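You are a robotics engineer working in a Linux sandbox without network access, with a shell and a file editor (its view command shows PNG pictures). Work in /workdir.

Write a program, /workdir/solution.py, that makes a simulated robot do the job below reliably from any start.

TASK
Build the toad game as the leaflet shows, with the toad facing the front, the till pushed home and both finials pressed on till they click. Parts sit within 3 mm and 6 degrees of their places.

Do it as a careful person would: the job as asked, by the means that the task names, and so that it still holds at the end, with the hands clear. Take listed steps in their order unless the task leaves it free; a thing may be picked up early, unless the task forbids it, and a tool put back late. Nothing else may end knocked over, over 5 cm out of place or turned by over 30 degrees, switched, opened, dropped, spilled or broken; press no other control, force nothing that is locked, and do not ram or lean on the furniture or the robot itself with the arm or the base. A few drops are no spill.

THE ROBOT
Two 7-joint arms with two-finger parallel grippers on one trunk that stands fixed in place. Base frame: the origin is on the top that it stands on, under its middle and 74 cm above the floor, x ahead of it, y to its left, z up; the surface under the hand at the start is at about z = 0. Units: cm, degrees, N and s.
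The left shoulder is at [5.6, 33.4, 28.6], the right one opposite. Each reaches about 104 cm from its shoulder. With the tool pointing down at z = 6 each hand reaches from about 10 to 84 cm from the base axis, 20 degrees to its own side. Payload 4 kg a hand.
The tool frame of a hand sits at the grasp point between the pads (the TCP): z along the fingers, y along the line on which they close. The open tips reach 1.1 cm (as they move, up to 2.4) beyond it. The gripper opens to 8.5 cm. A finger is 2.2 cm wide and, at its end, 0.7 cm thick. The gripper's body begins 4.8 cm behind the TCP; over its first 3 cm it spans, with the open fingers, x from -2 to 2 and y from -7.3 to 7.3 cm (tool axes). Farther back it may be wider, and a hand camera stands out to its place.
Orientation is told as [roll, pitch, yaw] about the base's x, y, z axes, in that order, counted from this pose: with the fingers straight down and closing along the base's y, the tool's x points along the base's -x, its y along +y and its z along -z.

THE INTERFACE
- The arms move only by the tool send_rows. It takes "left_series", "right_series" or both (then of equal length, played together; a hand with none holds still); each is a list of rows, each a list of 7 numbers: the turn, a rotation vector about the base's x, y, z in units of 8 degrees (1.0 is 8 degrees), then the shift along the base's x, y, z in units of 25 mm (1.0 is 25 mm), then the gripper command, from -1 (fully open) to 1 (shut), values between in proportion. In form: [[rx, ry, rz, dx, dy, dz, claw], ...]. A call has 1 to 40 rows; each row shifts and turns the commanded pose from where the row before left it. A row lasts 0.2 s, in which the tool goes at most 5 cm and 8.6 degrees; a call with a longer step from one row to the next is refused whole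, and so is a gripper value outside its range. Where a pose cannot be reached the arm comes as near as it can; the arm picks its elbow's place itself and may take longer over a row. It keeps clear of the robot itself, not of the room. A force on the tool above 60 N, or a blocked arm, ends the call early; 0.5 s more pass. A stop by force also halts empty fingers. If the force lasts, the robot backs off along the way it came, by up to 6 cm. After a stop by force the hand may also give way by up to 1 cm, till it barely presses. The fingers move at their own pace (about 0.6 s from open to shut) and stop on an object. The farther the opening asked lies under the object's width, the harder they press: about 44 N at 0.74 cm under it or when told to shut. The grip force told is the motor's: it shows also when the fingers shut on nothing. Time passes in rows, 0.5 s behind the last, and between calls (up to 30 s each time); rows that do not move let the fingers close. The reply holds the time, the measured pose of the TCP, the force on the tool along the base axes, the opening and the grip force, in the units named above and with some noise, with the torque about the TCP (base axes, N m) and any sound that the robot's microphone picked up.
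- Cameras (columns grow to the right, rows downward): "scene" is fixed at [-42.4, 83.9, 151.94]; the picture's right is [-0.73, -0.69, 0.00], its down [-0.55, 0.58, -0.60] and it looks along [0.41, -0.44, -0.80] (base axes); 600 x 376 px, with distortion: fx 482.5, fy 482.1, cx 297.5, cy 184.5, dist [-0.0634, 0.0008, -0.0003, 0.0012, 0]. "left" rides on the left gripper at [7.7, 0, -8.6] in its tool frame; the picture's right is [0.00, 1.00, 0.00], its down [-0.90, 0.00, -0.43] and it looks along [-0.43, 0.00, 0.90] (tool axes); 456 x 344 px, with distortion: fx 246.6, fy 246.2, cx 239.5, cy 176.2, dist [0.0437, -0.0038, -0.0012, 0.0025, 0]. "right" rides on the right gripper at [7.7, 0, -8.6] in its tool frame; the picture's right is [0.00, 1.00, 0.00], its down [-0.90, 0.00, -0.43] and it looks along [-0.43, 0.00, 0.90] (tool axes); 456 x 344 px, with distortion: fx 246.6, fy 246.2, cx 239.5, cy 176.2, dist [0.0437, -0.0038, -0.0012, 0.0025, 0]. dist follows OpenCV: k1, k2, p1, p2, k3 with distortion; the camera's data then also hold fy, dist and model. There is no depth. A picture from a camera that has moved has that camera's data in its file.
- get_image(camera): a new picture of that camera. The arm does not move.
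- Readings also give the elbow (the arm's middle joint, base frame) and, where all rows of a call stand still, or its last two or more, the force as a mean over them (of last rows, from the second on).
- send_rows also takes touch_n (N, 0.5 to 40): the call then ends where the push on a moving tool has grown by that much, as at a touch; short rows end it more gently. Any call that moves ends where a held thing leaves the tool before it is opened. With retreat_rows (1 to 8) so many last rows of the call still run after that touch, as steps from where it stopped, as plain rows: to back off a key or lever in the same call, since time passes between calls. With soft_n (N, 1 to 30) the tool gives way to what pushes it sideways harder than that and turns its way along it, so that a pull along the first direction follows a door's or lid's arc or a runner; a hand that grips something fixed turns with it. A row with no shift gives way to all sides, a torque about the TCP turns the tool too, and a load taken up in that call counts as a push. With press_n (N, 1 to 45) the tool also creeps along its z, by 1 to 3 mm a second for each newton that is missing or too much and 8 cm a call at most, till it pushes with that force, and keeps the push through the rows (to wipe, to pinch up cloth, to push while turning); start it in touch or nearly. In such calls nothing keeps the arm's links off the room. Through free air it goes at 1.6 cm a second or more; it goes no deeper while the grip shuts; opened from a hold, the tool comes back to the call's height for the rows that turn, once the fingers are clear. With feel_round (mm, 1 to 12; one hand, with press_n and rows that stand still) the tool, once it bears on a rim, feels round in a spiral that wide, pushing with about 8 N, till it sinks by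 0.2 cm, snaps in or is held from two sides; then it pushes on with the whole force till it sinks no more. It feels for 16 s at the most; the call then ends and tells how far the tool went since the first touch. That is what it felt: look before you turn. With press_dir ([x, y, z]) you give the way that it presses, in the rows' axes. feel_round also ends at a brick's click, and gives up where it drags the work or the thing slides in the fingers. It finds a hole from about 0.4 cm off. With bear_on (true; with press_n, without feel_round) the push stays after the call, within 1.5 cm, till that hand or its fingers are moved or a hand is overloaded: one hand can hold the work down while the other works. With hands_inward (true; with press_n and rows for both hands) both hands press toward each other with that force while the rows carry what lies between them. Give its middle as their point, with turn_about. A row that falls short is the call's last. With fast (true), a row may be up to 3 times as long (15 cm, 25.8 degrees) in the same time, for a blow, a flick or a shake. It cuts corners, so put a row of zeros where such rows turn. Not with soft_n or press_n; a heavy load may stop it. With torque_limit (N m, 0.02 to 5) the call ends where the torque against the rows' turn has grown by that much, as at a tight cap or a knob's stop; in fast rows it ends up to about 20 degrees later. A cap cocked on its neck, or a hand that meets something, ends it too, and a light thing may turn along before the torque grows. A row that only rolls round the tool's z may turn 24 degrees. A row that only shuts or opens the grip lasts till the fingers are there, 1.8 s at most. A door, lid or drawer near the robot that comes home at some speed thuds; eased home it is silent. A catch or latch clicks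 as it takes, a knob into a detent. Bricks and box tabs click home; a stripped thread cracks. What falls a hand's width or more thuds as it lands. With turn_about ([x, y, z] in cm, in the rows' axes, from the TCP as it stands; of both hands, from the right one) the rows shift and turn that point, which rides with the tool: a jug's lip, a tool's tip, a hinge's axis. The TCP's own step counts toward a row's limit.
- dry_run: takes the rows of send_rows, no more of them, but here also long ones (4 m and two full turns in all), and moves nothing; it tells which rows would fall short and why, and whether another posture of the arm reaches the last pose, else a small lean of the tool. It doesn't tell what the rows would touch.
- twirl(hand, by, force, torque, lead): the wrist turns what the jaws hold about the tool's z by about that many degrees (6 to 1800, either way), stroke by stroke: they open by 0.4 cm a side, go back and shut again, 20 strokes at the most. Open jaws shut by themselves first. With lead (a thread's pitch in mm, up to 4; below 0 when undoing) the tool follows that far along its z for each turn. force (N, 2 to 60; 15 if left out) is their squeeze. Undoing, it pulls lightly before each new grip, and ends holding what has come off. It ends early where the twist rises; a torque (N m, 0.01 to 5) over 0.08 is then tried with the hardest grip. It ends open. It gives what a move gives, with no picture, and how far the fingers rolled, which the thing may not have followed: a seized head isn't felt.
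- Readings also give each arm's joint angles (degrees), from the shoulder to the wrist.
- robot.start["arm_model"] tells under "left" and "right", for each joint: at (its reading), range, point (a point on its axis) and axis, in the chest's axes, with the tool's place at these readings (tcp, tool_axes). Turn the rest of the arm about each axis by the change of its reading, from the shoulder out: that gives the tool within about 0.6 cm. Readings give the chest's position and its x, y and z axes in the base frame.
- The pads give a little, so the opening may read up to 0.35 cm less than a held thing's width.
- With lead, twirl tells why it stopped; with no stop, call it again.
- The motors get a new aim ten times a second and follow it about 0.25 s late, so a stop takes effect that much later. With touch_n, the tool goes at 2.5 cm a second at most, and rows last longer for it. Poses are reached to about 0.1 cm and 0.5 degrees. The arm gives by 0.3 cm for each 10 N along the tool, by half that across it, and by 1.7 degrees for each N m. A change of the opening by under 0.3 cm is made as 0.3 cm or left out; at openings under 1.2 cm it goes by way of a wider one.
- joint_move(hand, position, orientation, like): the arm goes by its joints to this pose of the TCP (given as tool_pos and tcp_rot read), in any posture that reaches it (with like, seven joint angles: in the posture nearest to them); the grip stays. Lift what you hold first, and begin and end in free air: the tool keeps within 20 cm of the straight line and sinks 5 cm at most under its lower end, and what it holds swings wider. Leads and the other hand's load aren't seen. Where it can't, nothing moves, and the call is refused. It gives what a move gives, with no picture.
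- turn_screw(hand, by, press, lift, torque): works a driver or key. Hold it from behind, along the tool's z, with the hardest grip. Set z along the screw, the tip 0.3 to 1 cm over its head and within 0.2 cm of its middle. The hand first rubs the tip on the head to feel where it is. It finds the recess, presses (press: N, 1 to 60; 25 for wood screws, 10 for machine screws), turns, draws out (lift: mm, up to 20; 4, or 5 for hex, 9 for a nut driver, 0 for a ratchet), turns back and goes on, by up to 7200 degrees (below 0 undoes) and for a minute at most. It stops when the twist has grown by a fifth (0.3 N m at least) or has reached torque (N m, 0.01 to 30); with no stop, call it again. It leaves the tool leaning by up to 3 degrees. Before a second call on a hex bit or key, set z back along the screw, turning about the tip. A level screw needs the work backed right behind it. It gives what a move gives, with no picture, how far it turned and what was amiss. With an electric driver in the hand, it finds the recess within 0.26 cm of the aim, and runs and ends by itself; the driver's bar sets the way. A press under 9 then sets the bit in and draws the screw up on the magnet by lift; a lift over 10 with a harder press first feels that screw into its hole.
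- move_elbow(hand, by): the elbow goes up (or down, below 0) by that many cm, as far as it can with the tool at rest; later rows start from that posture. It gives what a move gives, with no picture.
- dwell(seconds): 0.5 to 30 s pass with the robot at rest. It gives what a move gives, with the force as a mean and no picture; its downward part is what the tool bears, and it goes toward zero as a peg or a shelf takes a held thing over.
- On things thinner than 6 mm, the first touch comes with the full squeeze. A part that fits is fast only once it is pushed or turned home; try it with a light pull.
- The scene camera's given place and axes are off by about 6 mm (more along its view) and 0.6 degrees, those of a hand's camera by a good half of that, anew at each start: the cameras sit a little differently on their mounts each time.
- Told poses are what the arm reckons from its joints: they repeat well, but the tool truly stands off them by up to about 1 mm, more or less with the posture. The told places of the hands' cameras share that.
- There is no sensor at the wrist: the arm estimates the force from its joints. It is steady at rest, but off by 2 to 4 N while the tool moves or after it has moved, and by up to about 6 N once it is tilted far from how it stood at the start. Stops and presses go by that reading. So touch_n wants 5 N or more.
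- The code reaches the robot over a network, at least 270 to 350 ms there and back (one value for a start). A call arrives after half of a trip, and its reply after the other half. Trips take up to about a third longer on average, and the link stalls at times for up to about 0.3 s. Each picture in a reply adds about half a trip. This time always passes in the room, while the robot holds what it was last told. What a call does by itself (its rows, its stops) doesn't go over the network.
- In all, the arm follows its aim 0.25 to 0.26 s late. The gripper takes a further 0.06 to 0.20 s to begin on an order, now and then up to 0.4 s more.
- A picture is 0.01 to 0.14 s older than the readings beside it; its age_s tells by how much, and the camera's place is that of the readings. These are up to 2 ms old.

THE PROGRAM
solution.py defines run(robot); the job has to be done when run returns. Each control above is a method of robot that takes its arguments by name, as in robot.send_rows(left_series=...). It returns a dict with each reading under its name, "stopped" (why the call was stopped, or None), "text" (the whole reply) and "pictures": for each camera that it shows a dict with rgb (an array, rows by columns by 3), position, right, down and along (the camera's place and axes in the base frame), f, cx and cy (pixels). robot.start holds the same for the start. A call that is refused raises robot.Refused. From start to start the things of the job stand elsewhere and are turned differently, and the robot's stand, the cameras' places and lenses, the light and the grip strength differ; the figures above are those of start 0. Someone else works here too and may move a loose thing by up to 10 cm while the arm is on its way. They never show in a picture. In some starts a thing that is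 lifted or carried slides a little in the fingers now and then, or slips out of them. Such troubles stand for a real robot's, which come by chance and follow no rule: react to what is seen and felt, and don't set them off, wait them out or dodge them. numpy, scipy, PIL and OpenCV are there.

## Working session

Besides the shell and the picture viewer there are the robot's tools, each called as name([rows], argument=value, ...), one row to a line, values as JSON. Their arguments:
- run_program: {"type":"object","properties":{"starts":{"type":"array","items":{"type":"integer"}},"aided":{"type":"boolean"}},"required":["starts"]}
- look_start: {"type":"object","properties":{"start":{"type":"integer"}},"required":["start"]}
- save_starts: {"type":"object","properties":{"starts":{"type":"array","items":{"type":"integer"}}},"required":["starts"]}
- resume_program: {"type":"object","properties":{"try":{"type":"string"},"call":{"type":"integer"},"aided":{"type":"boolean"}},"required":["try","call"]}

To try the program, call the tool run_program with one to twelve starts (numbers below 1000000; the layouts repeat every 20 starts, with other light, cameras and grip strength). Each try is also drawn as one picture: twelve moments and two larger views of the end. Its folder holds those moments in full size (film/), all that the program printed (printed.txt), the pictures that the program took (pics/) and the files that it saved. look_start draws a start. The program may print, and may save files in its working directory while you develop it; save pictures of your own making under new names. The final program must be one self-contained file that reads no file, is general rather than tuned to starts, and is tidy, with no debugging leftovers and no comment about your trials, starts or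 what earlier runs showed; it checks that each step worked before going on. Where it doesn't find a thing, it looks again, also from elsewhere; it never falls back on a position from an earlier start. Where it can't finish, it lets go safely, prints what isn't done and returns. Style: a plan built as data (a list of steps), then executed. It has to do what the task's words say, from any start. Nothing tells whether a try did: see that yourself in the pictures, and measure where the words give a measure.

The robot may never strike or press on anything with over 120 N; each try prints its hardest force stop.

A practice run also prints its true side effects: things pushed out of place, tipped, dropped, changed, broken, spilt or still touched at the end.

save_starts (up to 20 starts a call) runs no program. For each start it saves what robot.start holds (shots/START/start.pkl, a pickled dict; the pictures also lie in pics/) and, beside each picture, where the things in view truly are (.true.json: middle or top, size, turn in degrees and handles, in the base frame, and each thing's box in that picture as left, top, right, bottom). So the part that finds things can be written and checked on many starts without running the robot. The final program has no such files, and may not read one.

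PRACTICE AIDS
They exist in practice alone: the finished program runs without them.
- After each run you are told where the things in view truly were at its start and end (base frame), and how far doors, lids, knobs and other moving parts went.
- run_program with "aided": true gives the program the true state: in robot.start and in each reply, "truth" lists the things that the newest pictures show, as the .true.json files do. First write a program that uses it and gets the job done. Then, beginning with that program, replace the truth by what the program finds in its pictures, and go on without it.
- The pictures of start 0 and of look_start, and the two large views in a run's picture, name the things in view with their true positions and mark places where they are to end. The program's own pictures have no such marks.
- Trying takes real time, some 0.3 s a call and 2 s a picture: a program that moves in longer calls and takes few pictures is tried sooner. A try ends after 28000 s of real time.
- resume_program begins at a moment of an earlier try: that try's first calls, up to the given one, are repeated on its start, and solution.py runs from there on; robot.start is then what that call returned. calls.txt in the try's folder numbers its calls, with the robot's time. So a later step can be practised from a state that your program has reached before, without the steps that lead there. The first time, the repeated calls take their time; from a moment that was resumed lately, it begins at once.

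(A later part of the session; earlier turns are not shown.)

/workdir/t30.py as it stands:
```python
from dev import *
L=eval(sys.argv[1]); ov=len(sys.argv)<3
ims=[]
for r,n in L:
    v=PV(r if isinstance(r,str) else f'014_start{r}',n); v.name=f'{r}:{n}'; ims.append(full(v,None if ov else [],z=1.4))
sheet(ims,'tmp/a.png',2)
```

run_program(starts=[60,64,72,76,73,68,81,83,86,87,91,95], aided=true)

```text
start 60: the program ran to its end; ended at 1362 s after 413 calls; force stops 0; side effects: none; picture: runs/018_start60/film.png
truly, at the start (base frame, cm): toad game cabinet middle [30.1, 14.0, 7.9], turned 175.0 degrees; back wall middle [34.0, 44.5, 5.0], turned 0.0 degrees; side wall middle [34.0, 39.0, 4.6], turned 0.0 degrees; side wall middle [34.0, 33.5, 4.6], turned 0.0 degrees; brass toad middle [35.9, -7.6, 3.5], turned 39.0 degrees; brass mill middle [42.5, -6.0, 1.9], turned -90.0 degrees; brass bridge middle [36.7, -13.2, 2.7], turned 0.0 degrees; brass bridge middle [36.7, -18.4, 2.7], turned 0.0 degrees; score till middle [26.4, -11.4, 2.3], turned 179.0 degrees; brass finial middle [43.0, -14.5, 2.4], turned -90.0 degrees; brass finial middle [43.0, -19.0, 2.4], turned -90.0 degrees; toad game leaflet middle [58.9, -12.5, 13.3], turned -88.0 degrees; brass parts board middle [34.5, -12.0, 1.0], turned -90.0 degrees; wall board rack middle [34.0, 39.0, 1.1], turned -90.0 degrees
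truly, at the end (base frame, cm): toad game cabinet middle [30.2, 13.9, 7.9], turned 175.0 degrees; back wall middle [29.5, 6.0, 11.2], turned -5.0 degrees; side wall middle [40.0, 13.0, 10.8], turned -95.0 degrees; side wall middle [24.2, 29.4, 1.3], turned 153.0 degrees; brass toad middle [30.0, 11.6, 9.1], turned 175.0 degrees; brass mill middle [30.6, 18.5, 8.8], turned 175.0 degrees; brass bridge middle [36.6, 17.6, 8.3], turned 175.0 degrees; brass bridge middle [24.6, 18.6, 8.3], turned -5.0 degrees; score till middle [26.4, -11.4, 2.3], turned 179.0 degrees; brass finial middle [43.0, -14.5, 2.4], turned -90.0 degrees; brass finial middle [43.0, -19.0, 2.4], turned -90.0 degrees; wall board rack middle [34.0, 39.0, 1.1], turned -90.0 degrees
141 toad: it doesn't face the front
214 mill: dev drop
507 left side wall: dev drop
659 right side wall: the part can't be reached
707 right side wall: the part can't be reached
758 right side wall: the part can't be reached
810 right side wall: the part can't be reached
861 right side wall: the part can't be reached
912 right side wall: the part can't be reached
963 right side wall: the part can't be reached
1014 right side wall: the part can't be reached
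1066 right side wall: the part can't be reached
1117 right side wall: the part can't be reached
1168 right side wall: the part can't be reached
1220 right side wall: the part can't be reached
1271 right side wall: the part can't be reached
1322 right side wall: the part can't be reached
1362 Not done: right side wall, left finial, right finial, till

start 64: the program ran to its end; ended at 1131 s after 544 calls; force stops 0; side effects: none; picture: runs/018_start64/film.png
truly, at the start (base frame, cm): toad game cabinet middle [29.3, 4.8, 7.9], turned 173.0 degrees; back wall middle [34.0, 34.5, 5.0], turned 0.0 degrees; side wall middle [34.0, 29.0, 4.6], turned 0.0 degrees; side wall middle [34.0, 23.5, 4.6], turned 0.0 degrees; brass toad middle [36.9, -15.6, 3.5], turned -89.0 degrees; brass mill middle [43.3, -15.4, 1.9], turned -89.0 degrees; brass bridge middle [37.7, -22.8, 2.7], turned 1.0 degrees; brass bridge middle [37.8, -28.0, 2.7], turned 1.0 degrees; score till middle [29.0, -21.8, 2.3], turned -89.0 degrees; brass finial middle [44.0, -23.9, 2.4], turned -89.0 degrees; brass finial middle [44.1, -28.4, 2.4], turned -89.0 degrees; toad game leaflet middle [59.6, -22.7, 13.3], turned -91.0 degrees; brass parts board middle [35.5, -21.6, 1.0], turned -89.0 degrees; wall board rack middle [34.0, 29.0, 1.1], turned -90.0 degrees
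truly, at the end (base frame, cm): toad game cabinet middle [29.3, 4.7, 7.9], turned 173.0 degrees; back wall middle [28.2, -3.1, 11.2], turned 173.0 degrees; side wall middle [39.2, 3.5, 10.8], turned -97.0 degrees; side wall middle [19.4, 6.0, 10.8], turned -97.0 degrees; brass toad middle [29.0, 2.4, 9.1], turned 173.0 degrees; brass mill middle [29.9, 9.3, 8.8], turned -6.0 degrees; brass bridge middle [35.7, 8.2, 8.3], turned 173.0 degrees; brass bridge middle [23.8, 9.7, 8.3], turned -7.0 degrees; score till middle [30.3, 12.0, 2.9], turned 173.0 degrees; brass finial middle [18.5, -1.9, 16.6], turned -33.0 degrees; brass finial middle [38.1, -4.3, 16.6], turned -104.0 degrees; wall board rack middle [34.0, 29.0, 1.1], turned -90.0 degrees
144 toad: it doesn't face the front
274 left bridge: dev drop
489 left side wall: dev drop
858 till: the till slipped out of the fingers
979 till: the till slipped out of the fingers
1130 The toad game is built.

start 72: the program ran to its end; ended at 853 s after 430 calls; force stops 0; side effects: sp side0 is still touched; picture: runs/018_start72/film.png
truly, at the start (base frame, cm): toad game cabinet middle [21.8, -0.2, 7.9], turned -92.0 degrees; back wall middle [29.0, 29.5, 5.0], turned 0.0 degrees; side wall middle [29.0, 24.0, 4.6], turned 0.0 degrees; side wall middle [29.0, 18.5, 4.6], turned 0.0 degrees; brass toad middle [31.9, -21.4, 3.5], turned -96.0 degrees; brass mill middle [38.3, -22.0, 1.9], turned -96.0 degrees; brass bridge middle [31.8, -28.6, 2.7], turned -6.0 degrees; brass bridge middle [31.2, -33.8, 2.7], turned -6.0 degrees; score till middle [23.2, -26.5, 2.3], turned -96.0 degrees; brass finial middle [37.3, -27.0, 1.9], turned 132.0 degrees; brass finial middle [38.9, -32.1,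 1.9], turned -11.0 degrees; toad game leaflet middle [56.5, -31.3, 13.3], turned -92.0 degrees; brass parts board middle [29.7, -27.2, 1.0], turned -96.0 degrees; wall board rack middle [29.0, 24.0, 1.1], turned -90.0 degrees
truly, at the end (base frame, cm): toad game cabinet middle [21.8, -0.1, 7.9], turned -92.0 degrees; back wall middle [29.7, -0.4, 11.2], turned 88.0 degrees; side wall middle [21.4, -10.0, 32.5], turned -2.0 degrees; side wall middle [22.2, 9.8, 10.8], turned -2.0 degrees; brass toad middle [24.3, -0.2, 9.1], turned -92.0 degrees; brass mill middle [17.2, 0.1, 8.8], turned 88.0 degrees; brass bridge middle [17.4, -6.0, 8.3], turned -91.0 degrees; brass bridge middle [17.8, 6.0, 8.3], turned -92.0 degrees; score till middle [23.2, -26.5, 2.3], turned -96.0 degrees; brass finial middle [37.3, -27.0, 1.9], turned 132.0 degrees; brass finial middle [38.9, -32.1, 1.9], turned -11.0 degrees; brass parts board middle [29.7, -27.2, 1.0], turned -96.0 degrees; toad game leaflet middle [56.5, -31.3, 13.3], turned -92.0 degrees
166 toad: it doesn't face the front
298 left bridge: the bridge slipped out of the fingers
338 left bridge: dev drop
570 back wall: dev drop
831 right side wall: it found no way there; nothing moved
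831 right side wall: it found no way there; nothing moved
831 right side wall: it found no way there; nothing moved
831 right side wall: it found no way there; nothing moved
831 right side wall: it found no way there; nothing moved
831 right side wall: it found no way there; nothing moved
831 right side wall: it found no way there; nothing moved
831 right side wall: it found no way there; nothing moved
831 right side wall: it found no way there; nothing moved
831 right side wall: it found no way there; nothing moved
831 right side wall: it found no way there; nothing moved
831 right side wall: it found no way there; nothing moved
831 right side wall: it found no way there; nothing moved
831 right side wall: it found no way there; nothing moved
831 Not done: right side wall, left finial, right finial, till

start 76: the program ran to its end; ended at 1424 s after 673 calls; force stops 0; side effects: none; picture: runs/018_start76/film.png
truly, at the start (base frame, cm): toad game cabinet middle [28.8, 2.0, 7.9], turned 180.0 degrees; back wall middle [34.0, 34.5, 5.0], turned 0.0 degrees; side wall middle [34.0, 29.0, 4.6], turned 0.0 degrees; side wall middle [34.0, 23.5, 4.6], turned 0.0 degrees; brass toad middle [36.1, -15.8, 3.5], turned -92.0 degrees; brass mill middle [42.5, -16.0, 1.9], turned -92.0 degrees; brass bridge middle [37.6, -21.1, 2.7], turned -109.0 degrees; brass bridge middle [36.2, -28.2, 2.7], turned -2.0 degrees; score till middle [25.6, -21.7, 2.3], turned -58.0 degrees; brass finial middle [42.6, -24.5, 2.4], turned -92.0 degrees; brass finial middle [42.4, -29.0, 2.4], turned -92.0 degrees; toad game leaflet middle [60.5, -29.9, 13.3], turned -88.0 degrees; brass parts board middle [34.2, -21.7, 1.0], turned -92.0 degrees; wall board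 rack middle [34.0, 29.0, 1.1], turned -90.0 degrees
truly, at the end (base frame, cm): toad game cabinet middle [28.9, 1.9, 7.9], turned -180.0 degrees; back wall middle [29.0, -6.0, 11.2], turned 180.0 degrees; side wall middle [38.8, 1.9, 10.8], turned -90.0 degrees; side wall middle [19.0, 1.9, 10.8], turned -90.0 degrees; brass toad middle [28.9, -0.4, 9.1], turned -180.0 degrees; brass mill middle [28.8, 6.5, 8.8], turned 179.0 degrees; brass bridge middle [22.9, 6.1, 8.3], turned -180.0 degrees; brass bridge middle [34.9, 6.2, 8.3], turned -180.0 degrees; brass finial middle [38.8, -5.9, 16.6], turned -40.0 degrees; brass finial middle [19.0, -6.0, 16.6], turned -171.0 degrees; wall board rack middle [34.0, 29.2, 1.1], turned -90.0 degrees; toad game leaflet middle [60.5, -29.9, 13.3], turned -88.0 degrees
211 left bridge: dev drop
254 left bridge: the bridge slipped out of the fingers
406 right bridge: the right hand didn't get where it was sent
410 right bridge: the bridge slipped out of the fingers
547 back wall: dev drop
777 back wall: the back wall sticks in its grooves
892 left side wall: the side wall slipped out of the fingers
1316 till: the fingers didn't get hold of the till
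1424 The toad game is built.

start 73: the program ran to its end; ended at 1059 s after 536 calls; force stops 0; side effects: none; picture: runs/018_start73/film.png
truly, at the start (base frame, cm): toad game cabinet middle [34.5, 4.3, 7.9], turned 33.0 degrees; back wall middle [34.0, 34.5, 5.0], turned 0.0 degrees; side wall middle [34.0, 29.0, 4.6], turned 0.0 degrees; side wall middle [34.0, 23.5, 4.6], turned 0.0 degrees; brass toad middle [37.9, -16.1, 3.5], turned -90.0 degrees; brass mill middle [44.3, -16.1, 1.9], turned -90.0 degrees; brass bridge middle [38.5, -23.3, 2.7], turned 0.0 degrees; brass bridge middle [38.5, -28.5, 2.7], turned 0.0 degrees; score till middle [27.9, -22.2, 2.3], turned -62.0 degrees; brass finial middle [44.8, -24.6, 2.4], turned -90.0 degrees; brass finial middle [44.8, -29.1, 2.4], turned -90.0 degrees; wall board rack middle [34.0, 29.0, 1.1], turned -90.0 degrees; brass parts board middle [36.3, -22.1, 1.0], turned -90.0 degrees; toad game leaflet middle [60.8, -26.3, 13.3], turned -90.0 degrees
truly, at the end (base frame, cm): toad game cabinet middle [34.5, 4.3, 7.9], turned 33.0 degrees; back wall middle [30.2, 11.1, 11.2], turned 33.0 degrees; side wall middle [26.1, -1.0, 10.8], turned 123.0 degrees; side wall middle [42.8, 9.7, 10.8], turned 123.0 degrees; brass toad middle [33.2, 6.3, 9.1], turned 32.0 degrees; brass mill middle [37.0, 0.5, 8.8], turned -147.0 degrees; brass bridge middle [41.8, 4.1, 8.3], turned 33.0 degrees; brass bridge middle [31.7, -2.4, 8.3], turned 33.0 degrees; score till middle [38.5, -1.8, 2.9], turned 33.0 degrees; brass finial middle [38.6, 16.3, 16.6], turned 177.0 degrees; brass finial middle [21.9, 5.6, 16.6], turned -147.0 degrees; wall board rack middle [34.0, 29.2, 1.1], turned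 -90.0 degrees
143 toad: it doesn't face the front
262 left bridge: dev drop
511 left side wall: dev drop
560 left side wall: the fingers didn't get hold of the side wall
756 right side wall: the side wall can't be brought on as it is held
1059 The toad game is built.

start 68: the program ran to its end; ended at 934 s after 469 calls; force stops 0; side effects: none; picture: runs/018_start68/film.png
truly, at the start (base frame, cm): toad game cabinet middle [31.3, 6.6, 7.9], turned -93.0 degrees; back wall middle [34.0, 34.5, 5.0], turned 0.0 degrees; side wall middle [34.0, 29.0, 4.6], turned 0.0 degrees; side wall middle [34.0, 23.5, 4.6], turned 0.0 degrees; brass toad middle [35.4, -16.9, 3.5], turned -91.0 degrees; brass mill middle [41.8, -17.0, 1.9], turned -91.0 degrees; brass bridge middle [35.9, -24.1, 2.7], turned -1.0 degrees; brass bridge middle [35.8, -29.3, 2.7], turned -1.0 degrees; score till middle [27.2, -22.7, 2.3], turned -91.0 degrees; brass finial middle [42.2, -25.5, 2.4], turned -91.0 degrees; brass finial middle [42.1, -30.0, 2.4], turned -91.0 degrees; toad game leaflet middle [60.2, -30.5, 13.3], turned -95.0 degrees; brass parts board middle [33.7, -22.8, 1.0], turned -91.0 degrees; wall board rack middle [34.0, 29.0, 1.1], turned -90.0 degrees
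truly, at the end (base frame, cm): toad game cabinet middle [31.3, 6.6, 7.9], turned -93.0 degrees; back wall middle [39.1, 6.2, 11.2], turned 87.0 degrees; side wall middle [30.7, -3.2, 10.8], turned -3.0 degrees; side wall middle [31.9, 16.5, 10.8], turned -3.0 degrees; brass toad middle [33.7, 6.5, 9.1], turned -93.0 degrees; brass mill middle [26.7, 6.9, 8.8], turned -92.0 degrees; brass bridge middle [27.5, 12.8, 8.3], turned -93.0 degrees; brass bridge middle [26.8, 0.9, 8.3], turned 87.0 degrees; score till middle [24.0, 7.0, 2.9], turned -93.0 degrees; brass finial middle [39.7, 16.0, 16.6], turned 43.0 degrees; brass finial middle [38.6, -3.7, 16.6], turned -53.0 degrees; wall board rack middle [34.0, 29.1, 1.1], turned -90.0 degrees; toad game leaflet middle [60.2, -30.5, 13.3], turned -95.0 degrees; brass parts board middle [33.7, -22.8, 1.0], turned -91.0 degrees
161 toad: it doesn't face the front
299 left bridge: dev drop
521 left side wall: dev drop
934 The toad game is built.

start 81: the program ran to its end; ended at 1467 s after 608 calls; force stops 0; side effects: none; picture: runs/018_start81/film.png
truly, at the start (base frame, cm): toad game cabinet middle [37.2, 11.1, 7.9], turned 4.0 degrees; back wall middle [34.0, 39.5, 5.0], turned 0.0 degrees; side wall middle [34.0, 34.0, 4.6], turned 0.0 degrees; side wall middle [34.0, 28.5, 4.6], turned 0.0 degrees; brass toad middle [36.6, -10.9, 3.5], turned -86.0 degrees; brass mill middle [43.0, -10.5, 1.9], turned -86.0 degrees; brass bridge middle [37.7, -18.1, 2.7], turned 4.0 degrees; brass bridge middle [38.1, -23.3, 2.7], turned 4.0 degrees; score till middle [29.0, -17.5, 2.3], turned -86.0 degrees; brass finial middle [44.1, -18.9, 2.4], turned -86.0 degrees; brass finial middle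 [44.4, -23.4, 2.4], turned -86.0 degrees; toad game leaflet middle [60.9, -22.7, 13.3], turned -90.0 degrees; brass parts board middle [35.5, -17.0, 1.0], turned -86.0 degrees; wall board rack middle [34.0, 34.0, 1.1], turned -90.0 degrees
truly, at the end (base frame, cm): toad game cabinet middle [37.2, 11.1, 7.9], turned 4.0 degrees; back wall middle [36.7, 19.0, 11.2], turned 3.0 degrees; side wall middle [27.2, 10.5, 10.8], turned 94.0 degrees; side wall middle [33.2, 22.5, 7.4], turned 23.0 degrees; brass toad middle [37.0, 13.6, 9.1], turned 4.0 degrees; brass mill middle [37.5, 6.5, 8.8], turned -178.0 degrees; brass bridge middle [43.4, 7.3, 8.3], turned 4.0 degrees; brass bridge middle [31.4, 6.5, 8.3], turned 3.0 degrees; score till middle [29.0, -17.5, 2.3], turned -86.0 degrees; brass finial middle [44.1, -18.9, 2.4], turned -86.0 degrees; brass finial middle [44.4, -23.4, 2.4], turned -86.0 degrees; wall board rack middle [34.0, 34.0, 1.1], turned -89.0 degrees
211 left bridge: dev drop
375 left bridge: the left bridge won't go in
633 left side wall: dev drop
762 right side wall: the part can't be reached
797 right side wall: the part can't be reached
852 right side wall: the part can't be reached
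905 right side wall: the part can't be reached
961 right side wall: the part can't be reached
1016 right side wall: the part can't be reached
1071 right side wall: the part can't be reached
1126 right side wall: the part can't be reached
1180 right side wall: the part can't be reached
1235 right side wall: the part can't be reached
1290 right side wall: the part can't be reached
1346 right side wall: the part can't be reached
1401 right side wall: the part can't be reached
1454 right side wall: the part can't be reached
1467 Not done: right side wall, left finial, right finial, till

start 83: the program ran to its end; ended at 855 s after 440 calls; force stops 0; side effects: none; picture: runs/018_start83/film.png
truly, at the start (base frame, cm): toad game cabinet middle [37.0, 8.6, 7.9], turned -15.0 degrees; back wall middle [34.0, 39.5, 5.0], turned 0.0 degrees; side wall middle [34.0, 34.0, 4.6], turned 0.0 degrees; side wall middle [34.0, 28.5, 4.6], turned 0.0 degrees; brass toad middle [36.1, -11.0, 3.5], turned -90.0 degrees; brass mill middle [42.5, -11.0, 1.9], turned -90.0 degrees; brass bridge middle [36.7, -18.2, 2.7], turned 0.0 degrees; brass bridge middle [35.2, -25.5, 2.7], turned -11.0 degrees; score till middle [25.9, -15.6, 2.3], turned 102.0 degrees; brass finial middle [41.8, -18.1, 1.9], turned -98.0 degrees; brass finial middle [43.0, -24.0, 2.4], turned -90.0 degrees; toad game leaflet middle [59.9, -27.3, 13.3], turned -90.0 degrees; brass parts board middle [34.5, -17.0, 1.0], turned -90.0 degrees; wall board rack middle [34.0, 34.0, 1.1], turned -90.0 degrees
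truly, at the end (base frame, cm): toad game cabinet middle [37.0, 8.6, 7.9], turned -15.0 degrees; back wall middle [39.0, 16.2, 11.2], turned 165.0 degrees; side wall middle [46.5, 6.0, 10.8], turned 75.0 degrees; side wall middle [27.4, 11.3, 10.8], turned 75.0 degrees; brass toad middle [37.6, 11.0, 9.1], turned -15.0 degrees; brass mill middle [35.7, 4.2, 8.8], turned -15.0 degrees; brass bridge middle [30.1, 6.2, 8.3], turned -15.0 degrees; brass bridge middle [41.6, 2.9, 8.3], turned -16.0 degrees; score till middle [35.0, 1.6, 2.9], turned -15.0 degrees; brass finial middle [48.6, 13.6, 16.6], turned 97.0 degrees; brass finial middle [29.5, 18.9, 16.6], turned 10.0 degrees; wall board rack middle [34.0, 34.0, 1.1], turned -90.0 degrees; toad game leaflet middle [59.9, -27.3, 13.3], turned -90.0 degrees
206 left bridge: dev drop
353 back wall: dev drop
854 The toad game is built.

start 86: the program ran to its end; ended at 1026 s after 511 calls; force stops 0; side effects: none; picture: runs/018_start86/film.png
truly, at the start (base frame, cm): toad game cabinet middle [32.1, 9.0, 7.9], turned 178.0 degrees; back wall middle [34.0, 34.5, 5.0], turned 0.0 degrees; side wall middle [34.0, 29.0, 4.6], turned 0.0 degrees; side wall middle [34.0, 23.5, 4.6], turned 0.0 degrees; brass toad middle [37.7, -16.8, 3.5], turned -95.0 degrees; brass mill middle [44.1, -17.4, 1.9], turned -95.0 degrees; brass bridge middle [37.7, -24.0, 2.7], turned -5.0 degrees; brass bridge middle [36.9, -26.9, 2.7], turned -175.0 degrees; score till middle [29.1, -22.0, 2.3], turned -95.0 degrees; brass finial middle [43.8, -25.9, 2.4], turned -95.0 degrees; brass finial middle [43.4, -30.4, 2.4], turned -95.0 degrees; wall board rack middle [34.0, 29.0, 1.1], turned -90.0 degrees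; brass parts board middle [35.6, -22.6, 1.0], turned -95.0 degrees; toad game leaflet middle [61.3, -24.8, 13.3], turned -91.0 degrees
truly, at the end (base frame, cm): toad game cabinet middle [31.9, 6.0, 7.9], turned 178.0 degrees; back wall middle [31.5, -1.8, 11.2], turned 178.0 degrees; side wall middle [22.0, 6.4, 10.8], turned -92.0 degrees; side wall middle [41.7, 5.7, 10.8], turned -92.0 degrees; brass toad middle [31.8, 3.6, 9.1], turned 178.0 degrees; brass mill middle [32.0, 10.6, 8.8], turned -2.0 degrees; brass bridge middle [37.9, 10.1, 8.3], turned -2.0 degrees; brass bridge middle [26.1, 10.4, 8.3], turned -2.0 degrees; score till middle [32.1, 13.3, 2.9], turned 178.0 degrees; brass finial middle [21.7, -1.6, 16.6], turned -8.0 degrees; wall board rack middle [34.0, 28.9, 1.1], turned -90.0 degrees
174 toad: it doesn't face the front
409 back wall: dev drop
727 left finial: dev drop
1026 The toad game is built.

start 87: the program ran to its end; ended at 177 s after 44 calls; force stops 0; side effects: sp toad is still touched; picture: runs/018_start87/film.png
truly, at the start (base frame, cm): toad game cabinet middle [33.1, 4.7, 7.9], turned -153.0 degrees; back wall middle [34.0, 34.5, 5.0], turned 0.0 degrees; side wall middle [34.0, 29.0, 4.6], turned 0.0 degrees; side wall middle [34.0, 23.5, 4.6], turned 0.0 degrees; brass toad middle [36.1, -16.0, 3.5], turned -90.0 degrees; brass mill middle [42.5, -16.0, 1.9], turned -90.0 degrees; brass bridge middle [29.4, -30.1, 2.7], turned 176.0 degrees; brass bridge middle [36.5, -22.6, 2.7], turned -130.0 degrees; score till middle [28.0, -22.0, 2.3], turned -90.0 degrees; brass finial middle [43.8, -21.4, 1.9], turned 26.0 degrees; brass finial middle [43.0, -29.0, 2.4], turned -90.0 degrees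; brass parts board middle [34.5, -22.0, 1.0], turned -90.0 degrees; toad game leaflet middle [60.9, -30.2, 13.3], turned -86.0 degrees; wall board rack middle [34.0, 29.0, 1.1], turned -90.0 degrees
truly, at the end (base frame, cm): toad game cabinet middle [33.1, 4.7, 7.9], turned -153.0 degrees; back wall middle [34.0, 34.5, 5.0], turned 0.0 degrees; side wall middle [34.0, 29.0, 4.6], turned 0.0 degrees; side wall middle [34.0, 23.5, 4.6], turned 0.0 degrees; brass toad middle [32.7, -49.8, 35.6], turned -90.0 degrees; brass mill middle [42.5, -16.0, 1.9], turned -90.0 degrees; brass bridge middle [29.4, -30.1, 2.7], turned 176.0 degrees; brass bridge middle [36.5, -22.6, 2.7], turned -130.0 degrees; score till middle [28.0, -22.0, 2.3], turned -90.0 degrees; brass finial middle [43.8, -21.4, 1.9], turned 26.0 degrees; brass finial middle [43.0, -29.0, 2.4], turned -90.0 degrees; wall board rack middle [34.0, 29.0, 1.1], turned -90.0 degrees; toad game leaflet middle [60.9, -30.2, 13.3], turned -86.0 degrees
135 toad: the toad can't be brought on as it is held
135 toad: there is no place to set the part down
135 toad: the toad can't be brought on as it is held
135 toad: there is no place to set the part down
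135 toad: the toad can't be brought on as it is held
135 toad: there is no place to set the part down
135 toad: the toad can't be brought on as it is held
135 toad: there is no place to set the part down
135 toad: the toad can't be brought on as it is held
135 toad: there is no place to set the part down
135 toad: the toad can't be brought on as it is held
135 toad: there is no place to set the part down
135 toad: the toad can't be brought on as it is held
135 toad: there is no place to set the part down
135 toad: the toad can't be brought on as it is held
135 toad: there is no place to set the part down
135 toad: the toad can't be brought on as it is held
135 toad: there is no place to set the part down
135 toad: the toad can't be brought on as it is held
135 toad: there is no place to set the part down
135 toad: the toad can't be brought on as it is held
135 toad: there is no place to set the part down
135 toad: the toad can't be brought on as it is held
135 toad: there is no place to set the part down
135 toad: the toad can't be brought on as it is held
135 toad: there is no place to set the part down
135 toad: the toad can't be brought on as it is held
135 toad: there is no place to set the part down
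177 Not done: toad, mill, left bridge, right bridge, back wall, left side wall, right side wall, left finial, right finial, till

start 91: the program ran to its end; ended at 1010 s after 496 calls; force stops 0; side effects: none; picture: runs/018_start91/film.png
truly, at the start (base frame, cm): toad game cabinet middle [36.5, -0.8, 7.9], turned 95.0 degrees; back wall middle [34.0, 29.5, 5.0], turned 0.0 degrees; side wall middle [34.0, 24.0, 4.6], turned 0.0 degrees; side wall middle [34.0, 18.5, 4.6], turned 0.0 degrees; brass toad middle [37.4, -20.7, 3.5], turned -91.0 degrees; brass mill middle [43.8, -20.7, 1.9], turned -91.0 degrees; brass bridge middle [37.9, -27.9, 2.7], turned -1.0 degrees; brass bridge middle [37.8, -33.1, 2.7], turned -1.0 degrees; score till middle [29.2, -26.6, 2.3], turned -91.0 degrees; brass finial middle [44.2, -29.3, 2.4], turned -91.0 degrees; brass finial middle [44.1, -33.8, 2.4], turned -91.0 degrees; toad game leaflet middle [61.1, -26.3, 13.3], turned -90.0 degrees; brass parts board middle [35.7, -26.7, 1.0], turned -91.0 degrees; wall board rack middle [34.0, 24.0, 1.1], turned -90.0 degrees
truly, at the end (base frame, cm): toad game cabinet middle [36.5, -0.8, 7.9], turned 96.0 degrees; back wall middle [28.7, -1.5, 11.2], turned 96.0 degrees; side wall middle [35.6, 9.0, 10.8], turned -175.0 degrees; side wall middle [37.4, -10.7, 10.8], turned -175.0 degrees; brass toad middle [34.2, -1.0, 9.1], turned 96.0 degrees; brass mill middle [41.1, -0.2, 8.8], turned 96.0 degrees; brass bridge middle [41.3, -6.4, 8.3], turned -84.0 degrees; brass bridge middle [40.1, 5.7, 8.3], turned 96.0 degrees; brass finial middle [29.6, -11.4, 16.6], turned -61.0 degrees; brass finial middle [27.7, 8.3, 16.6], turned -151.0 degrees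; brass parts board middle [35.7, -26.7, 1.0], turned -91.0 degrees; wall board rack middle [33.9, 23.7, 1.1], turned -89.0 degrees
150 toad: it doesn't face the front
218 mill: the mill slipped out of the fingers
268 mill: the mill slipped out of the fingers
363 left bridge: dev drop
568 left side wall: dev drop
929 till: the till slipped out of the fingers
1010 The toad game is built.

start 95: the program ran to its end; ended at 1345 s after 617 calls; force stops 0; side effects: none; picture: runs/018_start95/film.png
truly, at the start (base frame, cm): toad game cabinet middle [32.2, 4.3, 7.9], turned -21.0 degrees; back wall middle [34.0, 34.5, 5.0], turned 0.0 degrees; side wall middle [34.0, 29.0, 4.6], turned 0.0 degrees; side wall middle [34.0, 23.5, 4.6], turned 0.0 degrees; brass toad middle [36.9, -17.3, 3.5], turned -90.0 degrees; brass mill middle [43.3, -17.4, 1.9], turned -90.0 degrees; brass bridge middle [37.4, -24.5, 2.7], turned 0.0 degrees; brass bridge middle [37.4, -29.7, 2.7], turned 0.0 degrees; score till middle [26.9, -24.3, 2.3], turned 10.0 degrees; brass finial middle [43.7, -25.9, 2.4], turned -90.0 degrees; brass finial middle [44.8, -32.0, 2.1], turned -80.0 degrees; toad game leaflet middle [60.1, -27.4, 13.3], turned -96.0 degrees; brass parts board middle [35.2, -23.3, 1.0], turned -90.0 degrees
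truly, at the end (base frame, cm): toad game cabinet middle [32.2, 4.3, 7.9], turned -21.0 degrees; back wall middle [35.0, 11.7, 11.2], turned -21.0 degrees; side wall middle [41.6, 0.8, 10.8], turned 69.0 degrees; side wall middle [23.0, 7.9, 10.8], turned 69.0 degrees; brass toad middle [33.0, 6.6, 9.1], turned -20.0 degrees; brass mill middle [30.6, 0.0, 8.8], turned -21.0 degrees; brass bridge middle [25.2, 2.6, 8.3], turned 159.0 degrees; brass bridge middle [36.3, -1.7, 8.3], turned 160.0 degrees; score till middle [29.6, -2.5, 2.9], turned -21.0 degrees; brass finial middle [25.8, 15.2, 16.6], turned 0.0 degrees; brass finial middle [44.3, 8.2, 16.6], turned 48.0 degrees; wall board rack middle [34.0, 29.2, 1.1], turned -90.0 degrees; toad game leaflet middle [60.1, -27.4, 13.3], turned -96.0 degrees; brass parts board middle [35.2, -23.3, 1.0], turned -90.0 degrees
170 toad: it doesn't face the front
257 mill: dev drop
468 back wall: dev drop
507 back wall: a part isn't where it was seen
529 back wall: the back wall slipped out of the fingers
787 right side wall: the side wall slipped out of the fingers
1017 right finial: the finial slipped out of the fingers
1345 The toad game is built.
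```

```bash
cd /workdir; cat lg.sh; grep -E "PICK|FOUND|EXPLORED|DROP|find_" runs/018_start87/log.txt | cut -c1-330; echo; tail -45 runs/018_start87/log.txt | grep -v SAY | cut -c1-200
```

```text
#!/bin/bash
# lg.sh run from to
awk -F'#' -v a=$2 -v b=$3 '$1>=a && $1<=b' /workdir/runs/$1/log.txt | sed 's/ q \[[^]]*\]//' | cut -c1-${4:-170}
12#6    find_furnishing cabinet [33.0 4.9 7.9] 
53#16    find_furnishing board [34.4 -22.2 1.0] 
53#16    find_furnishing rack [34.0 28.9 1.1] 
53#16    find_furnishing leaflet [60.8 -30.0 13.2] 
61#20    find_parts back wall[33.9 34.5 5.0]/0 side wall[33.9 29.0 4.6]/0 side wall[33.9 23.5 4.6]/0 (6.6s)
79#25    find_furnishing board [34.6 -22.2 1.0] 
79#25    find_furnishing rack [34.0 28.9 1.1] 
79#25    find_furnishing leaflet [60.9 -29.8 13.2] 
89#29    find_parts back wall[33.9 34.5 5.0]/0 side wall[33.9 29.0 4.6]/0 side wall[33.9 23.5 4.6]/0 till[28.1 -22.0 2.3]/0 toad[36.2 -16.0 3.5]/0 mill[42.5 -16.0 1.9]/0 bridge[29.4 -30.1 2.7]/0 bridge[36.5 -22.6 2.7]/0 finial[43.0 -29.0 2.4]/0 finial[44.0 -21.5 1.9]/101 (18.2s)
89#29 PICK toad right g [1] 3.6  cost 1.2 open 5.2 [36.2 -16.0 3.5] level lean 0
135#42 DROP flip 90

114#31 r transit<dev_transit 7 [36.34 -15.99 34.03] e [0.01 0.07 -0.03] 0.6 F [1 2 -1] g 8.51 q [-121 -7 -142 94 -4 80 161] 
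120#32 JOINT_MOVE right [36 -16 34] [8 25 -28 120 18 40 134]
122#33 r transit<dev_transit 7 [36.36 -15.92 11.83] e [0.01 -0.05 0.07] 0.2 F [0 -0 0] g 8.51 q [3 26 -36 120 24 41 128] 
122#34 LOOK 11 r pick_up<dev_pick 
122#34    measure toad refine<confirm [-0.07 0.01 0.00 0.00 0.00 -1.53 0.00 0.00] sup 0.60
124#35 r set_fingers<pick_up 1 [36.42 -15.94 11.89] e [-0.06 -0.01 -0.03] 0.3 F [-0 1 1] g 5.25 
125#36 r close_in<pick_up 3 [36.28 -15.94 8.75] e [0.02 -0.02 0.10] 0.4 F [0 1 1] g 5.18 
126#37 r close_in<pick_up 2 [36.38 -15.98 8.88] e [-0.08 0.02 -0.03] 0.3 F [-1 0 0] g 5.25 
128#38 r close_in<pick_up 2 [36.33 -15.97 8.86] e [-0.03 0.01 -0.01] 0.2 F [-1 2 0] g 5.25 
130#39 r feel<pick_up 10 [36.26 -15.96 3.81] e [0.04 -0.00 0.09] 0.2 F [-0 1 3] g 5.18 
132#40 r set_fingers<pick_up 1 [36.27 -15.97 3.84] e [0.01 0.01 0.01] 0.2 F [-0 1 4] g 3.58 
134#41 r pick_up<dev_pick 4 [36.34 -15.96 6.32] e [-0.07 -0.01 0.03] 0.2 F [-2 -0 -2] g 3.58 
135#42 r pick_up<dev_pick 4 [36.26 -16.04 11.32] e [0.05 0.08 0.01] 0.2 F [-1 -0 -3] g 3.58 
135#42 DROP flip 90
177#44 r transit<dev_transit 49 [32.93 -49.83 35.93] e [0.07 -0.17 0.07] 0.1 F [-1 1 -1] g 3.58 q [-19 0 13 97 0 83 -148] 
177#44 END
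```

```bash
cd /workdir && grep -E "PICK|FOUND|DROP|JOINT" runs/018_start72/log.txt | cut -c1-200 | tail -32 | head -18; echo; grep -v SAY runs/018_start72/log.txt | tail -42 | head -28 | cut -c1-220; echo; grep -E "PICK|FOUND|DROP" runs/018_start81/log.txt | cut -c1-200 | sed -n 3,22p
```

```text
16#2 JOINT_MOVE right [34 -22 42] [-95 -35 -61 86 -32 109 -152]
29#8 JOINT_MOVE right [33 -50 36] [-60 2 -29 95 1 83 -149]
44#11 JOINT_MOVE left [22 -2 34] [15 40 -86 98 40 81 162]
99#28 PICK toad right g [1] 3.6  cost 1.1 open 5.2 [32.0 -21.3 3.5] level lean 0
131#37 DROP flip 180
166#57 PICK toad right g [1] 3.6  cost 1.0 open 5.2 [24.6 -0.1 9.1] level lean 0
226#89 PICK mill right g [8] 2.2  cost 3.7 open 3.8 [38.4 -21.9 1.9] level lean 0
279#118 PICK bridge right g [1] 1.4  cost 1.4 open 3.0 [32.0 -28.6 2.7] level lean 0
314#136 FOUND bridge [33.2 -29.1 2.7] tilt 0 level true [([33.1, -29.2, 2.7], 0, -4.0)]
314#136 PICK bridge right g [0] 1.4  cost 1.3 open 3.0 [33.2 -29.1 2.7] level lean 0
337#148 DROP bridge [32.0 -26.5 21.2]
355#157 FOUND bridge [32.2 -29.4 1.5] tilt 90 level true [([32.1, -29.4, 1.5], 90, 4.0)]
355#157 PICK bridge right g [2] 1.4  cost 1.7 open 3.0 [31.4 -33.7 2.7] level lean 15
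397#182 PICK bridge right g [18] 4.2 rough cost 6.0 open 5.8 [32.2 -29.4 1.5] level lean 38
445#203 PICK bridge right g [18] 4.2 rough cost 5.8 open 5.8 [39.0 -7.9 0.7] level lean 38
489#223 PICK bridge right g [0] 1.4  cost 1.0 open 3.0 [39.1 -3.9 1.9] level lean 0
534#253 PICK back wall left g [0] 0.8  cost 2.5 open 2.4 [29.0 29.6 5.0] level lean 0
545#255 JOINT_MOVE right [33 -50 36] [-60 2 -29 95 1 83 121]

808#388 LOOK 74 l pick_up<dev_pick 
808#388    measure side wall refine<confirm [-0.05 0.10 0.00 0.00 0.00 -0.30 0.00 0.00] sup 0.34
810#389 l set_fingers<pick_up 1 [30.59 24.21 14.07] e [-0.00 -0.00 -0.02] 0.2 F [-0 -0 1] g 2.37 
812#390 l close_in<pick_up 2 [30.58 24.27 11.41] e [-0.03 -0.02 0.01] 0.3 F [-2 -1 2] g 2.37 
813#391 l close_in<pick_up 2 [30.54 24.16 11.42] e [0.01 0.09 -0.00] 0.2 F [-0 -1 1] g 2.37 
814#392 l close_in<pick_up 2 [30.57 24.18 11.41] e [-0.02 0.07 0.01] 0.3 F [-1 -1 1] g 2.37 
815#393 l close_in<pick_up 2 [30.52 24.29 11.41] e [0.03 -0.04 0.01] 0.2 F [-1 -1 1] g 2.37 
818#394 l feel<pick_up 11 [30.53 24.32 6.07] e [0.02 -0.07 -0.02] 0.3 F [-0 -0 1] g 2.37 
820#395 l set_fingers<pick_up 1 [30.53 24.32 6.08] e [0.01 -0.03 -0.02] 0.2 F [-0 -0 2] g 0.8 
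821#396 l pick_up<dev_pick 4 [30.53 24.29 8.54] e [0.00 0.01 0.03] 0.2 F [-1 -1 1] g 0.8 
823#397 l pick_up<dev_pick 4 [30.51 24.25 13.58] e [0.02 0.05 -0.03] 0.3 F [-1 -1 0] g 0.8 
823#398 LOOK 75 l deliver<advance true-est [0.18 0.07 0.00] tilt 0/0.1 yaw -1.0/-0.6
823#398    held side wall moved [0.20 0.00 0.09] [0.0 -0.4 0.0] sup 0.73 true-est [-0.05 0.10 -0.15] tilt 0/0.4 yaw -1.0/-0.5
829#399 l transit<dev_transit 16 [22.79 -9.90 25.97] e [-0.12 -0.04 0.03] 0.2 F [-1 -1 1] g 0.8 q [-81 -30 -129 86 -23 75 -44] 
831#400 l transit<dev_transit 3 [22.72 -9.93 33.95] e [0.01 0.01 0.05] 0.2 F [0 -1 1] g 0.8 q [-82 -27 -127 75 -20 88 -47] 
831#402 LOOK 76 l deliver<advance true-est [0.03 0.11 -0.15] tilt 1/1.0 yaw -2.0/-1.8
831#402    held side wall moved [0.00 -0.00 0.00] [-0.0 -0.0 0.0] sup 0.78 true-est [0.04 0.16 -0.17] tilt 1/1.0 yaw -2.0/-1.8
831#404 LOOK 77 l deliver<advance true-est [0.04 0.16 -0.17] tilt 1/1.0 yaw -2.0/-1.8
831#404    held side wall moved [0.00 -0.00 0.00] [-0.0 -0.0 0.0] sup 0.78 true-est [0.04 0.16 -0.16] tilt 1/1.0 yaw -2.0/-1.8
831#406 LOOK 78 l deliver<advance true-est [0.04 0.16 -0.16] tilt 1/1.0 yaw -2.0/-1.8
831#406    held side wall moved [0.00 0.00 0.00] [-0.0 -0.0 0.0] sup 0.78 true-est [0.04 0.16 -0.16] tilt 1/1.0 yaw -2.0/-1.8
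831#408 LOOK 79 l deliver<advance true-est [0.04 0.16 -0.16] tilt 1/1.0 yaw -2.0/-1.8
831#408    held side wall moved [0.00 -0.00 0.00] [-0.0 -0.0 0.0] sup 0.78 true-est [0.04 0.16 -0.16] tilt 1/1.0 yaw -2.0/-1.8
831#410 LOOK 80 l deliver<advance true-est [0.04 0.16 -0.16] tilt 1/1.0 yaw -2.0/-1.8
831#410    held side wall moved [0.00 0.00 0.00] [-0.0 -0.0 0.0] sup 0.77 true-est [0.04 0.16 -0.16] tilt 1/1.0 yaw -2.0/-1.8
831#412 LOOK 81 l deliver<advance true-est [0.04 0.16 -0.16] tilt 1/1.0 yaw -2.0/-1.8
831#412    held side wall moved [0.00 0.00 0.00] [-0.0 -0.0 0.0] sup 0.78 true-est [0.04 0.16 -0.16] tilt 1/1.0 yaw -2.0/-1.8
831#414 LOOK 82 l deliver<advance true-est [0.04 0.16 -0.16] tilt 1/1.0 yaw -2.0/-1.8

191#89 PICK bridge right g [0] 1.4  cost 1.3 open 3.0 [37.7 -18.2 2.7] level lean 0
210#100 DROP bridge [37.6 -18.1 10.2]
232#109 FOUND bridge [37.8 -20.8 1.5] tilt 90 level true [([37.9, -20.7, 1.5], 90, 4.0)]
232#109 PICK bridge right g [1] 1.4  cost 1.3 open 3.0 [38.0 -23.4 2.7] level lean 0
400#178 PICK bridge right g [0] 1.4  cost 3.3 open 3.0 [38.5 -35.6 1.9] level lean 0
437#202 PICK bridge right g [19] 4.2 rough cost 5.6 open 5.2 [37.8 -20.8 1.5] level lean 38
482#220 PICK bridge right g [1] 1.4  cost 1.3 open 3.0 [38.7 -36.1 1.9] level lean 0
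535#252 PICK back wall left g [0] 0.8  cost 2.4 open 2.4 [33.9 39.6 5.0] level lean 0
610#291 PICK side wall left g [0] 0.8  cost 1.2 open 2.4 [33.9 28.6 4.6] level lean 0
631#305 DROP side wall [30.1 18.3 22.6]
661#319 FOUND side wall [33.1 22.6 7.4] tilt 90  true [([33.2, 22.5, 7.4], 90, 23.0)]
661#319 PICK side wall left g [0] 0.8  cost 3.2 open 2.4 [33.9 34.1 4.6] level lean 0
762#364    salvage DROP salvage None (1.8s)
762#364    dragging DROP drag None 
797#379 FOUND side wall [33.1 22.5 7.4] tilt 90  true [([33.2, 22.5, 7.4], 90, 23.0)]
797#379    salvage DROP salvage None 
797#379    dragging DROP drag None 
852#398 FOUND side wall [33.1 22.5 7.4] tilt 90  true [([33.2, 22.5, 7.4], 90, 23.0)]
852#398    salvage DROP salvage None 
852#398    dragging DROP drag None 
```

```bash
cd /workdir && export OMP_NUM_THREADS=1 && grep -E "EXPLORED" runs/018_start81/log.txt | sed -n 2,3p; grep -h "DROP flip" runs/018_*/log.txt | tr '\n' ' '; for s in 64 76 73 95; do echo == $s; grep -E "PICK|FOUND|DROP|SAY" runs/018_start$s/log.txt | cut -c1-150 | grep -E "wall|till" | cut -c1-140; done
```

```text
661#319 EXPLORED views 58 61 8s
797#379 EXPLORED views 72 75 8s
104#34 DROP flip 90 113#34 DROP flip 90 125#38 DROP flip 180 131#37 DROP flip 180 106#34 DROP flip 180 134#40 DROP flip 180 135#42 DROP flip 90 120#35 DROP flip 90 125#35 DROP flip 180 == 64
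390#196 PICK back wall left g [0] 0.8  cost 2.6 open 2.4 [33.9 34.5 5.0] level lean 0
462#231 PICK side wall left g [0] 0.8  cost 1.2 open 2.4 [34.0 23.5 4.6] level lean 0
488#244 DROP side wall [35.6 16.7 24.4]
489#245 SAY left side wall: dev drop
536#261 FOUND side wall [34.0 17.1 3.8] tilt 0 level true [([34.0, 17.1, 3.8], 0, -13.0)]
536#261 PICK side wall left g [0] 0.8  cost 3.2 open 2.4 [33.9 29.0 4.6] level lean 0
621#304 PICK side wall left g [1] 0.8  cost 2.0 open 2.4 [34.0 17.1 3.8] level lean 0
836#429 PICK till right g [1] 1.6  cost 3.6 open 3.2 [29.1 -21.8 2.3] level lean 8
858#442 SAY till: the till slipped out of the fingers
888#454 FOUND till [32.1 -12.0 1.5] tilt 0 level true [([32.0, -11.8, 2.3], 0, -116.0)]
888#454 PICK till right g [7] 3.7 rough cost 3.7 open 5.3 [32.1 -12.0 1.5] level lean 0
943#473 PICK till left g [0] 1.6  cost 2.8 open 3.2 [51.0 7.9 1.5] level lean 0
979#488 SAY till: the till slipped out of the fingers
1024#500 FOUND till [50.8 8.3 1.5] tilt 0 level true [([50.9, 8.3, 1.5], 0, 175.0)]
1024#500 PICK till left g [2] 1.6  cost 3.1 open 3.2 [50.8 8.3 1.5] level lean 12
== 76
520#240 PICK back wall left g [0] 0.8  cost 2.7 open 2.4 [33.9 34.5 5.0] level lean 0
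546#251 DROP back wall [31.6 23.3 22.8]
547#252 SAY back wall: dev drop
588#268 FOUND back wall [21.7 19.1 1.0] tilt 82  true [([21.8, 19.2, 1.0], 81, -11.0)]
651#284 FOUND back wall [18.0 17.3 0.4] tilt 90 level true [([18.1, 17.4, 0.4], 90, -11.0)]
651#284 PICK back wall right g [20] 7.92 rough cost 7.2 open 8.5 [18.0 17.3 0.4] level lean 0
777#344 SAY back wall: the back wall sticks in its grooves
806#355 PICK back wall left g [0] 0.8  cost 3.7 open 2.4 [51.3 4.3 4.2] level lean 0
873#392 PICK side wall left g [0] 0.8  cost 1.2 open 2.4 [33.9 23.5 4.6] level lean 0
892#404 SAY left side wall: the side wall slipped out of the fingers
932#417 FOUND side wall [38.4 14.2 0.4] tilt 90 level true [([38.5, 14.2, 0.4], 90, -5.0)]
932#417 PICK side wall left g [0] 0.8  cost 3.2 open 2.4 [33.9 28.9 4.6] level lean 0
1013#458 PICK side wall left g [24] 7.6 rough cost 4.8 open 8.5 [38.4 14.2 0.4] level lean 0
1058#478 PICK side wall left g [20] 3.68 rough cost 4.9 open 5.3 [51.0 8.0 0.4] level lean 0
1298#616 PICK till right g [5] 3.7 rough cost 3.5 open 5.3 [25.7 -21.6 2.3] level lean 15
1316#626 SAY till: the fingers didn't get hold of the till
1333#634 FOUND till [26.6 -21.6 2.3] tilt 0 level true [([26.6, -21.6, 2.3], 0, -57.0)]
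1333#634 PICK till right g [1] 1.6  cost 3.8 open 3.2 [26.6 -21.6 2.3] level lean 8
== 73
418#213 PICK back wall left g [0] 0.8  cost 2.4 open 2.4 [34.1 34.7 5.0] level lean 0
488#248 PICK side wall left g [0] 0.8  cost 1.4 open 2.4 [34.1 29.2 4.6] level lean 0
510#260 DROP side wall [31.1 14.0 22.5]
511#261 SAY left side wall: dev drop
541#274 FOUND side wall [42.8 18.9 3.8] tilt 0 level true [([42.8, 18.7, 3.8], 0, 3.0)]
541#274 PICK side wall left g [0] 0.8  cost 4.2 open 1.4 [34.1 23.7 4.6] level lean 0
560#283 SAY left side wall: the fingers didn't get hold of the side wall
582#294 FOUND side wall [35.1 23.9 3.2] tilt 158  true [([34.0, 24.0, 4.6], 9, 0.0)]
582#294 PICK side wall left g [2] 0.8 rough cost 5.5 open 1.4 [42.8 18.9 3.8] level lean 0
655#317 PICK side wall left g [0] 0.8  cost 3.3 open 2.4 [55.0 12.0 3.8] level lean 0
734#360 PICK side wall left g [8] 0.8 rough cost 3.3 open 2.4 [35.1 23.9 3.2]  lean 26
756#370 SAY right side wall: the side wall can't be brought on as it is held
781#382 PICK side wall left g [0] 0.8  cost 1.3 open 2.4 [53.5 13.4 3.8] level lean 0
977#496 PICK till right g [1] 1.6  cost 2.7 open 3.2 [27.8 -22.2 2.3] level lean 8
== 95
432#189 PICK back wall left g [0] 0.8  cost 2.4 open 2.4 [34.0 34.7 5.0] level lean 0
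466#204 DROP back wall [34.1 28.9 23.0]
468#205 SAY back wall: dev drop
488#216 FOUND back wall [33.2 27.5 5.7] tilt 41  true [([33.4, 27.3, 5.1], 41, -5.0)]
488#216 PICK back wall left g [2] 0.8 rough cost 6.3 open 2.4 [33.2 27.5 5.7]  lean 41
507#218 SAY back wall: a part isn't where it was seen
507#218 PICK back wall left g [3] 0.8 rough cost 6.1 open 2.4 [32.5 28.1 5.7]  lean 41
529#227 SAY back wall: the back wall slipped out of the fingers
566#240 FOUND back wall [60.4 5.2 0.4] tilt 90 level true [([60.4, 5.0, 0.4], 90, 101.0)]
566#240 PICK back wall left g [21] 7.92 rough cost 5.7 open 8.5 [60.4 5.2 0.4] level lean 0
679#289 PICK side wall left g [0] 0.8  cost 2.2 open 2.4 [33.9 23.7 4.6] level lean 0
768#331 PICK side wall left g [0] 0.8  cost 1.2 open 2.4 [34.0 29.2 4.6] level lean 0
787#342 SAY right side wall: the side wall slipped out of the fingers
803#350 FOUND side wall [34.0 29.3 4.6] tilt 0 level true [([34.1, 29.1, 4.6], 0, 0.0)]
803#350 PICK side wall left g [0] 0.8  cost 3.2 open 2.4 [34.0 29.3 4.6] level lean 0
1211#555 PICK till right g [5] 3.7 rough cost 3.1 open 5.3 [27.0 -24.3 2.3] level lean 15
1256#575 PICK till right g [0] 1.6  cost 1.4 open 3.2 [38.8 -39.7 1.5] level lean 0
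```

```bash
cd /workdir && export OMP_NUM_THREADS=1 && python t30.py "[('018_start81',72),('018_start81',73),('018_start81',74),('018_start81',75)]" x
```

```text
(no output)
```

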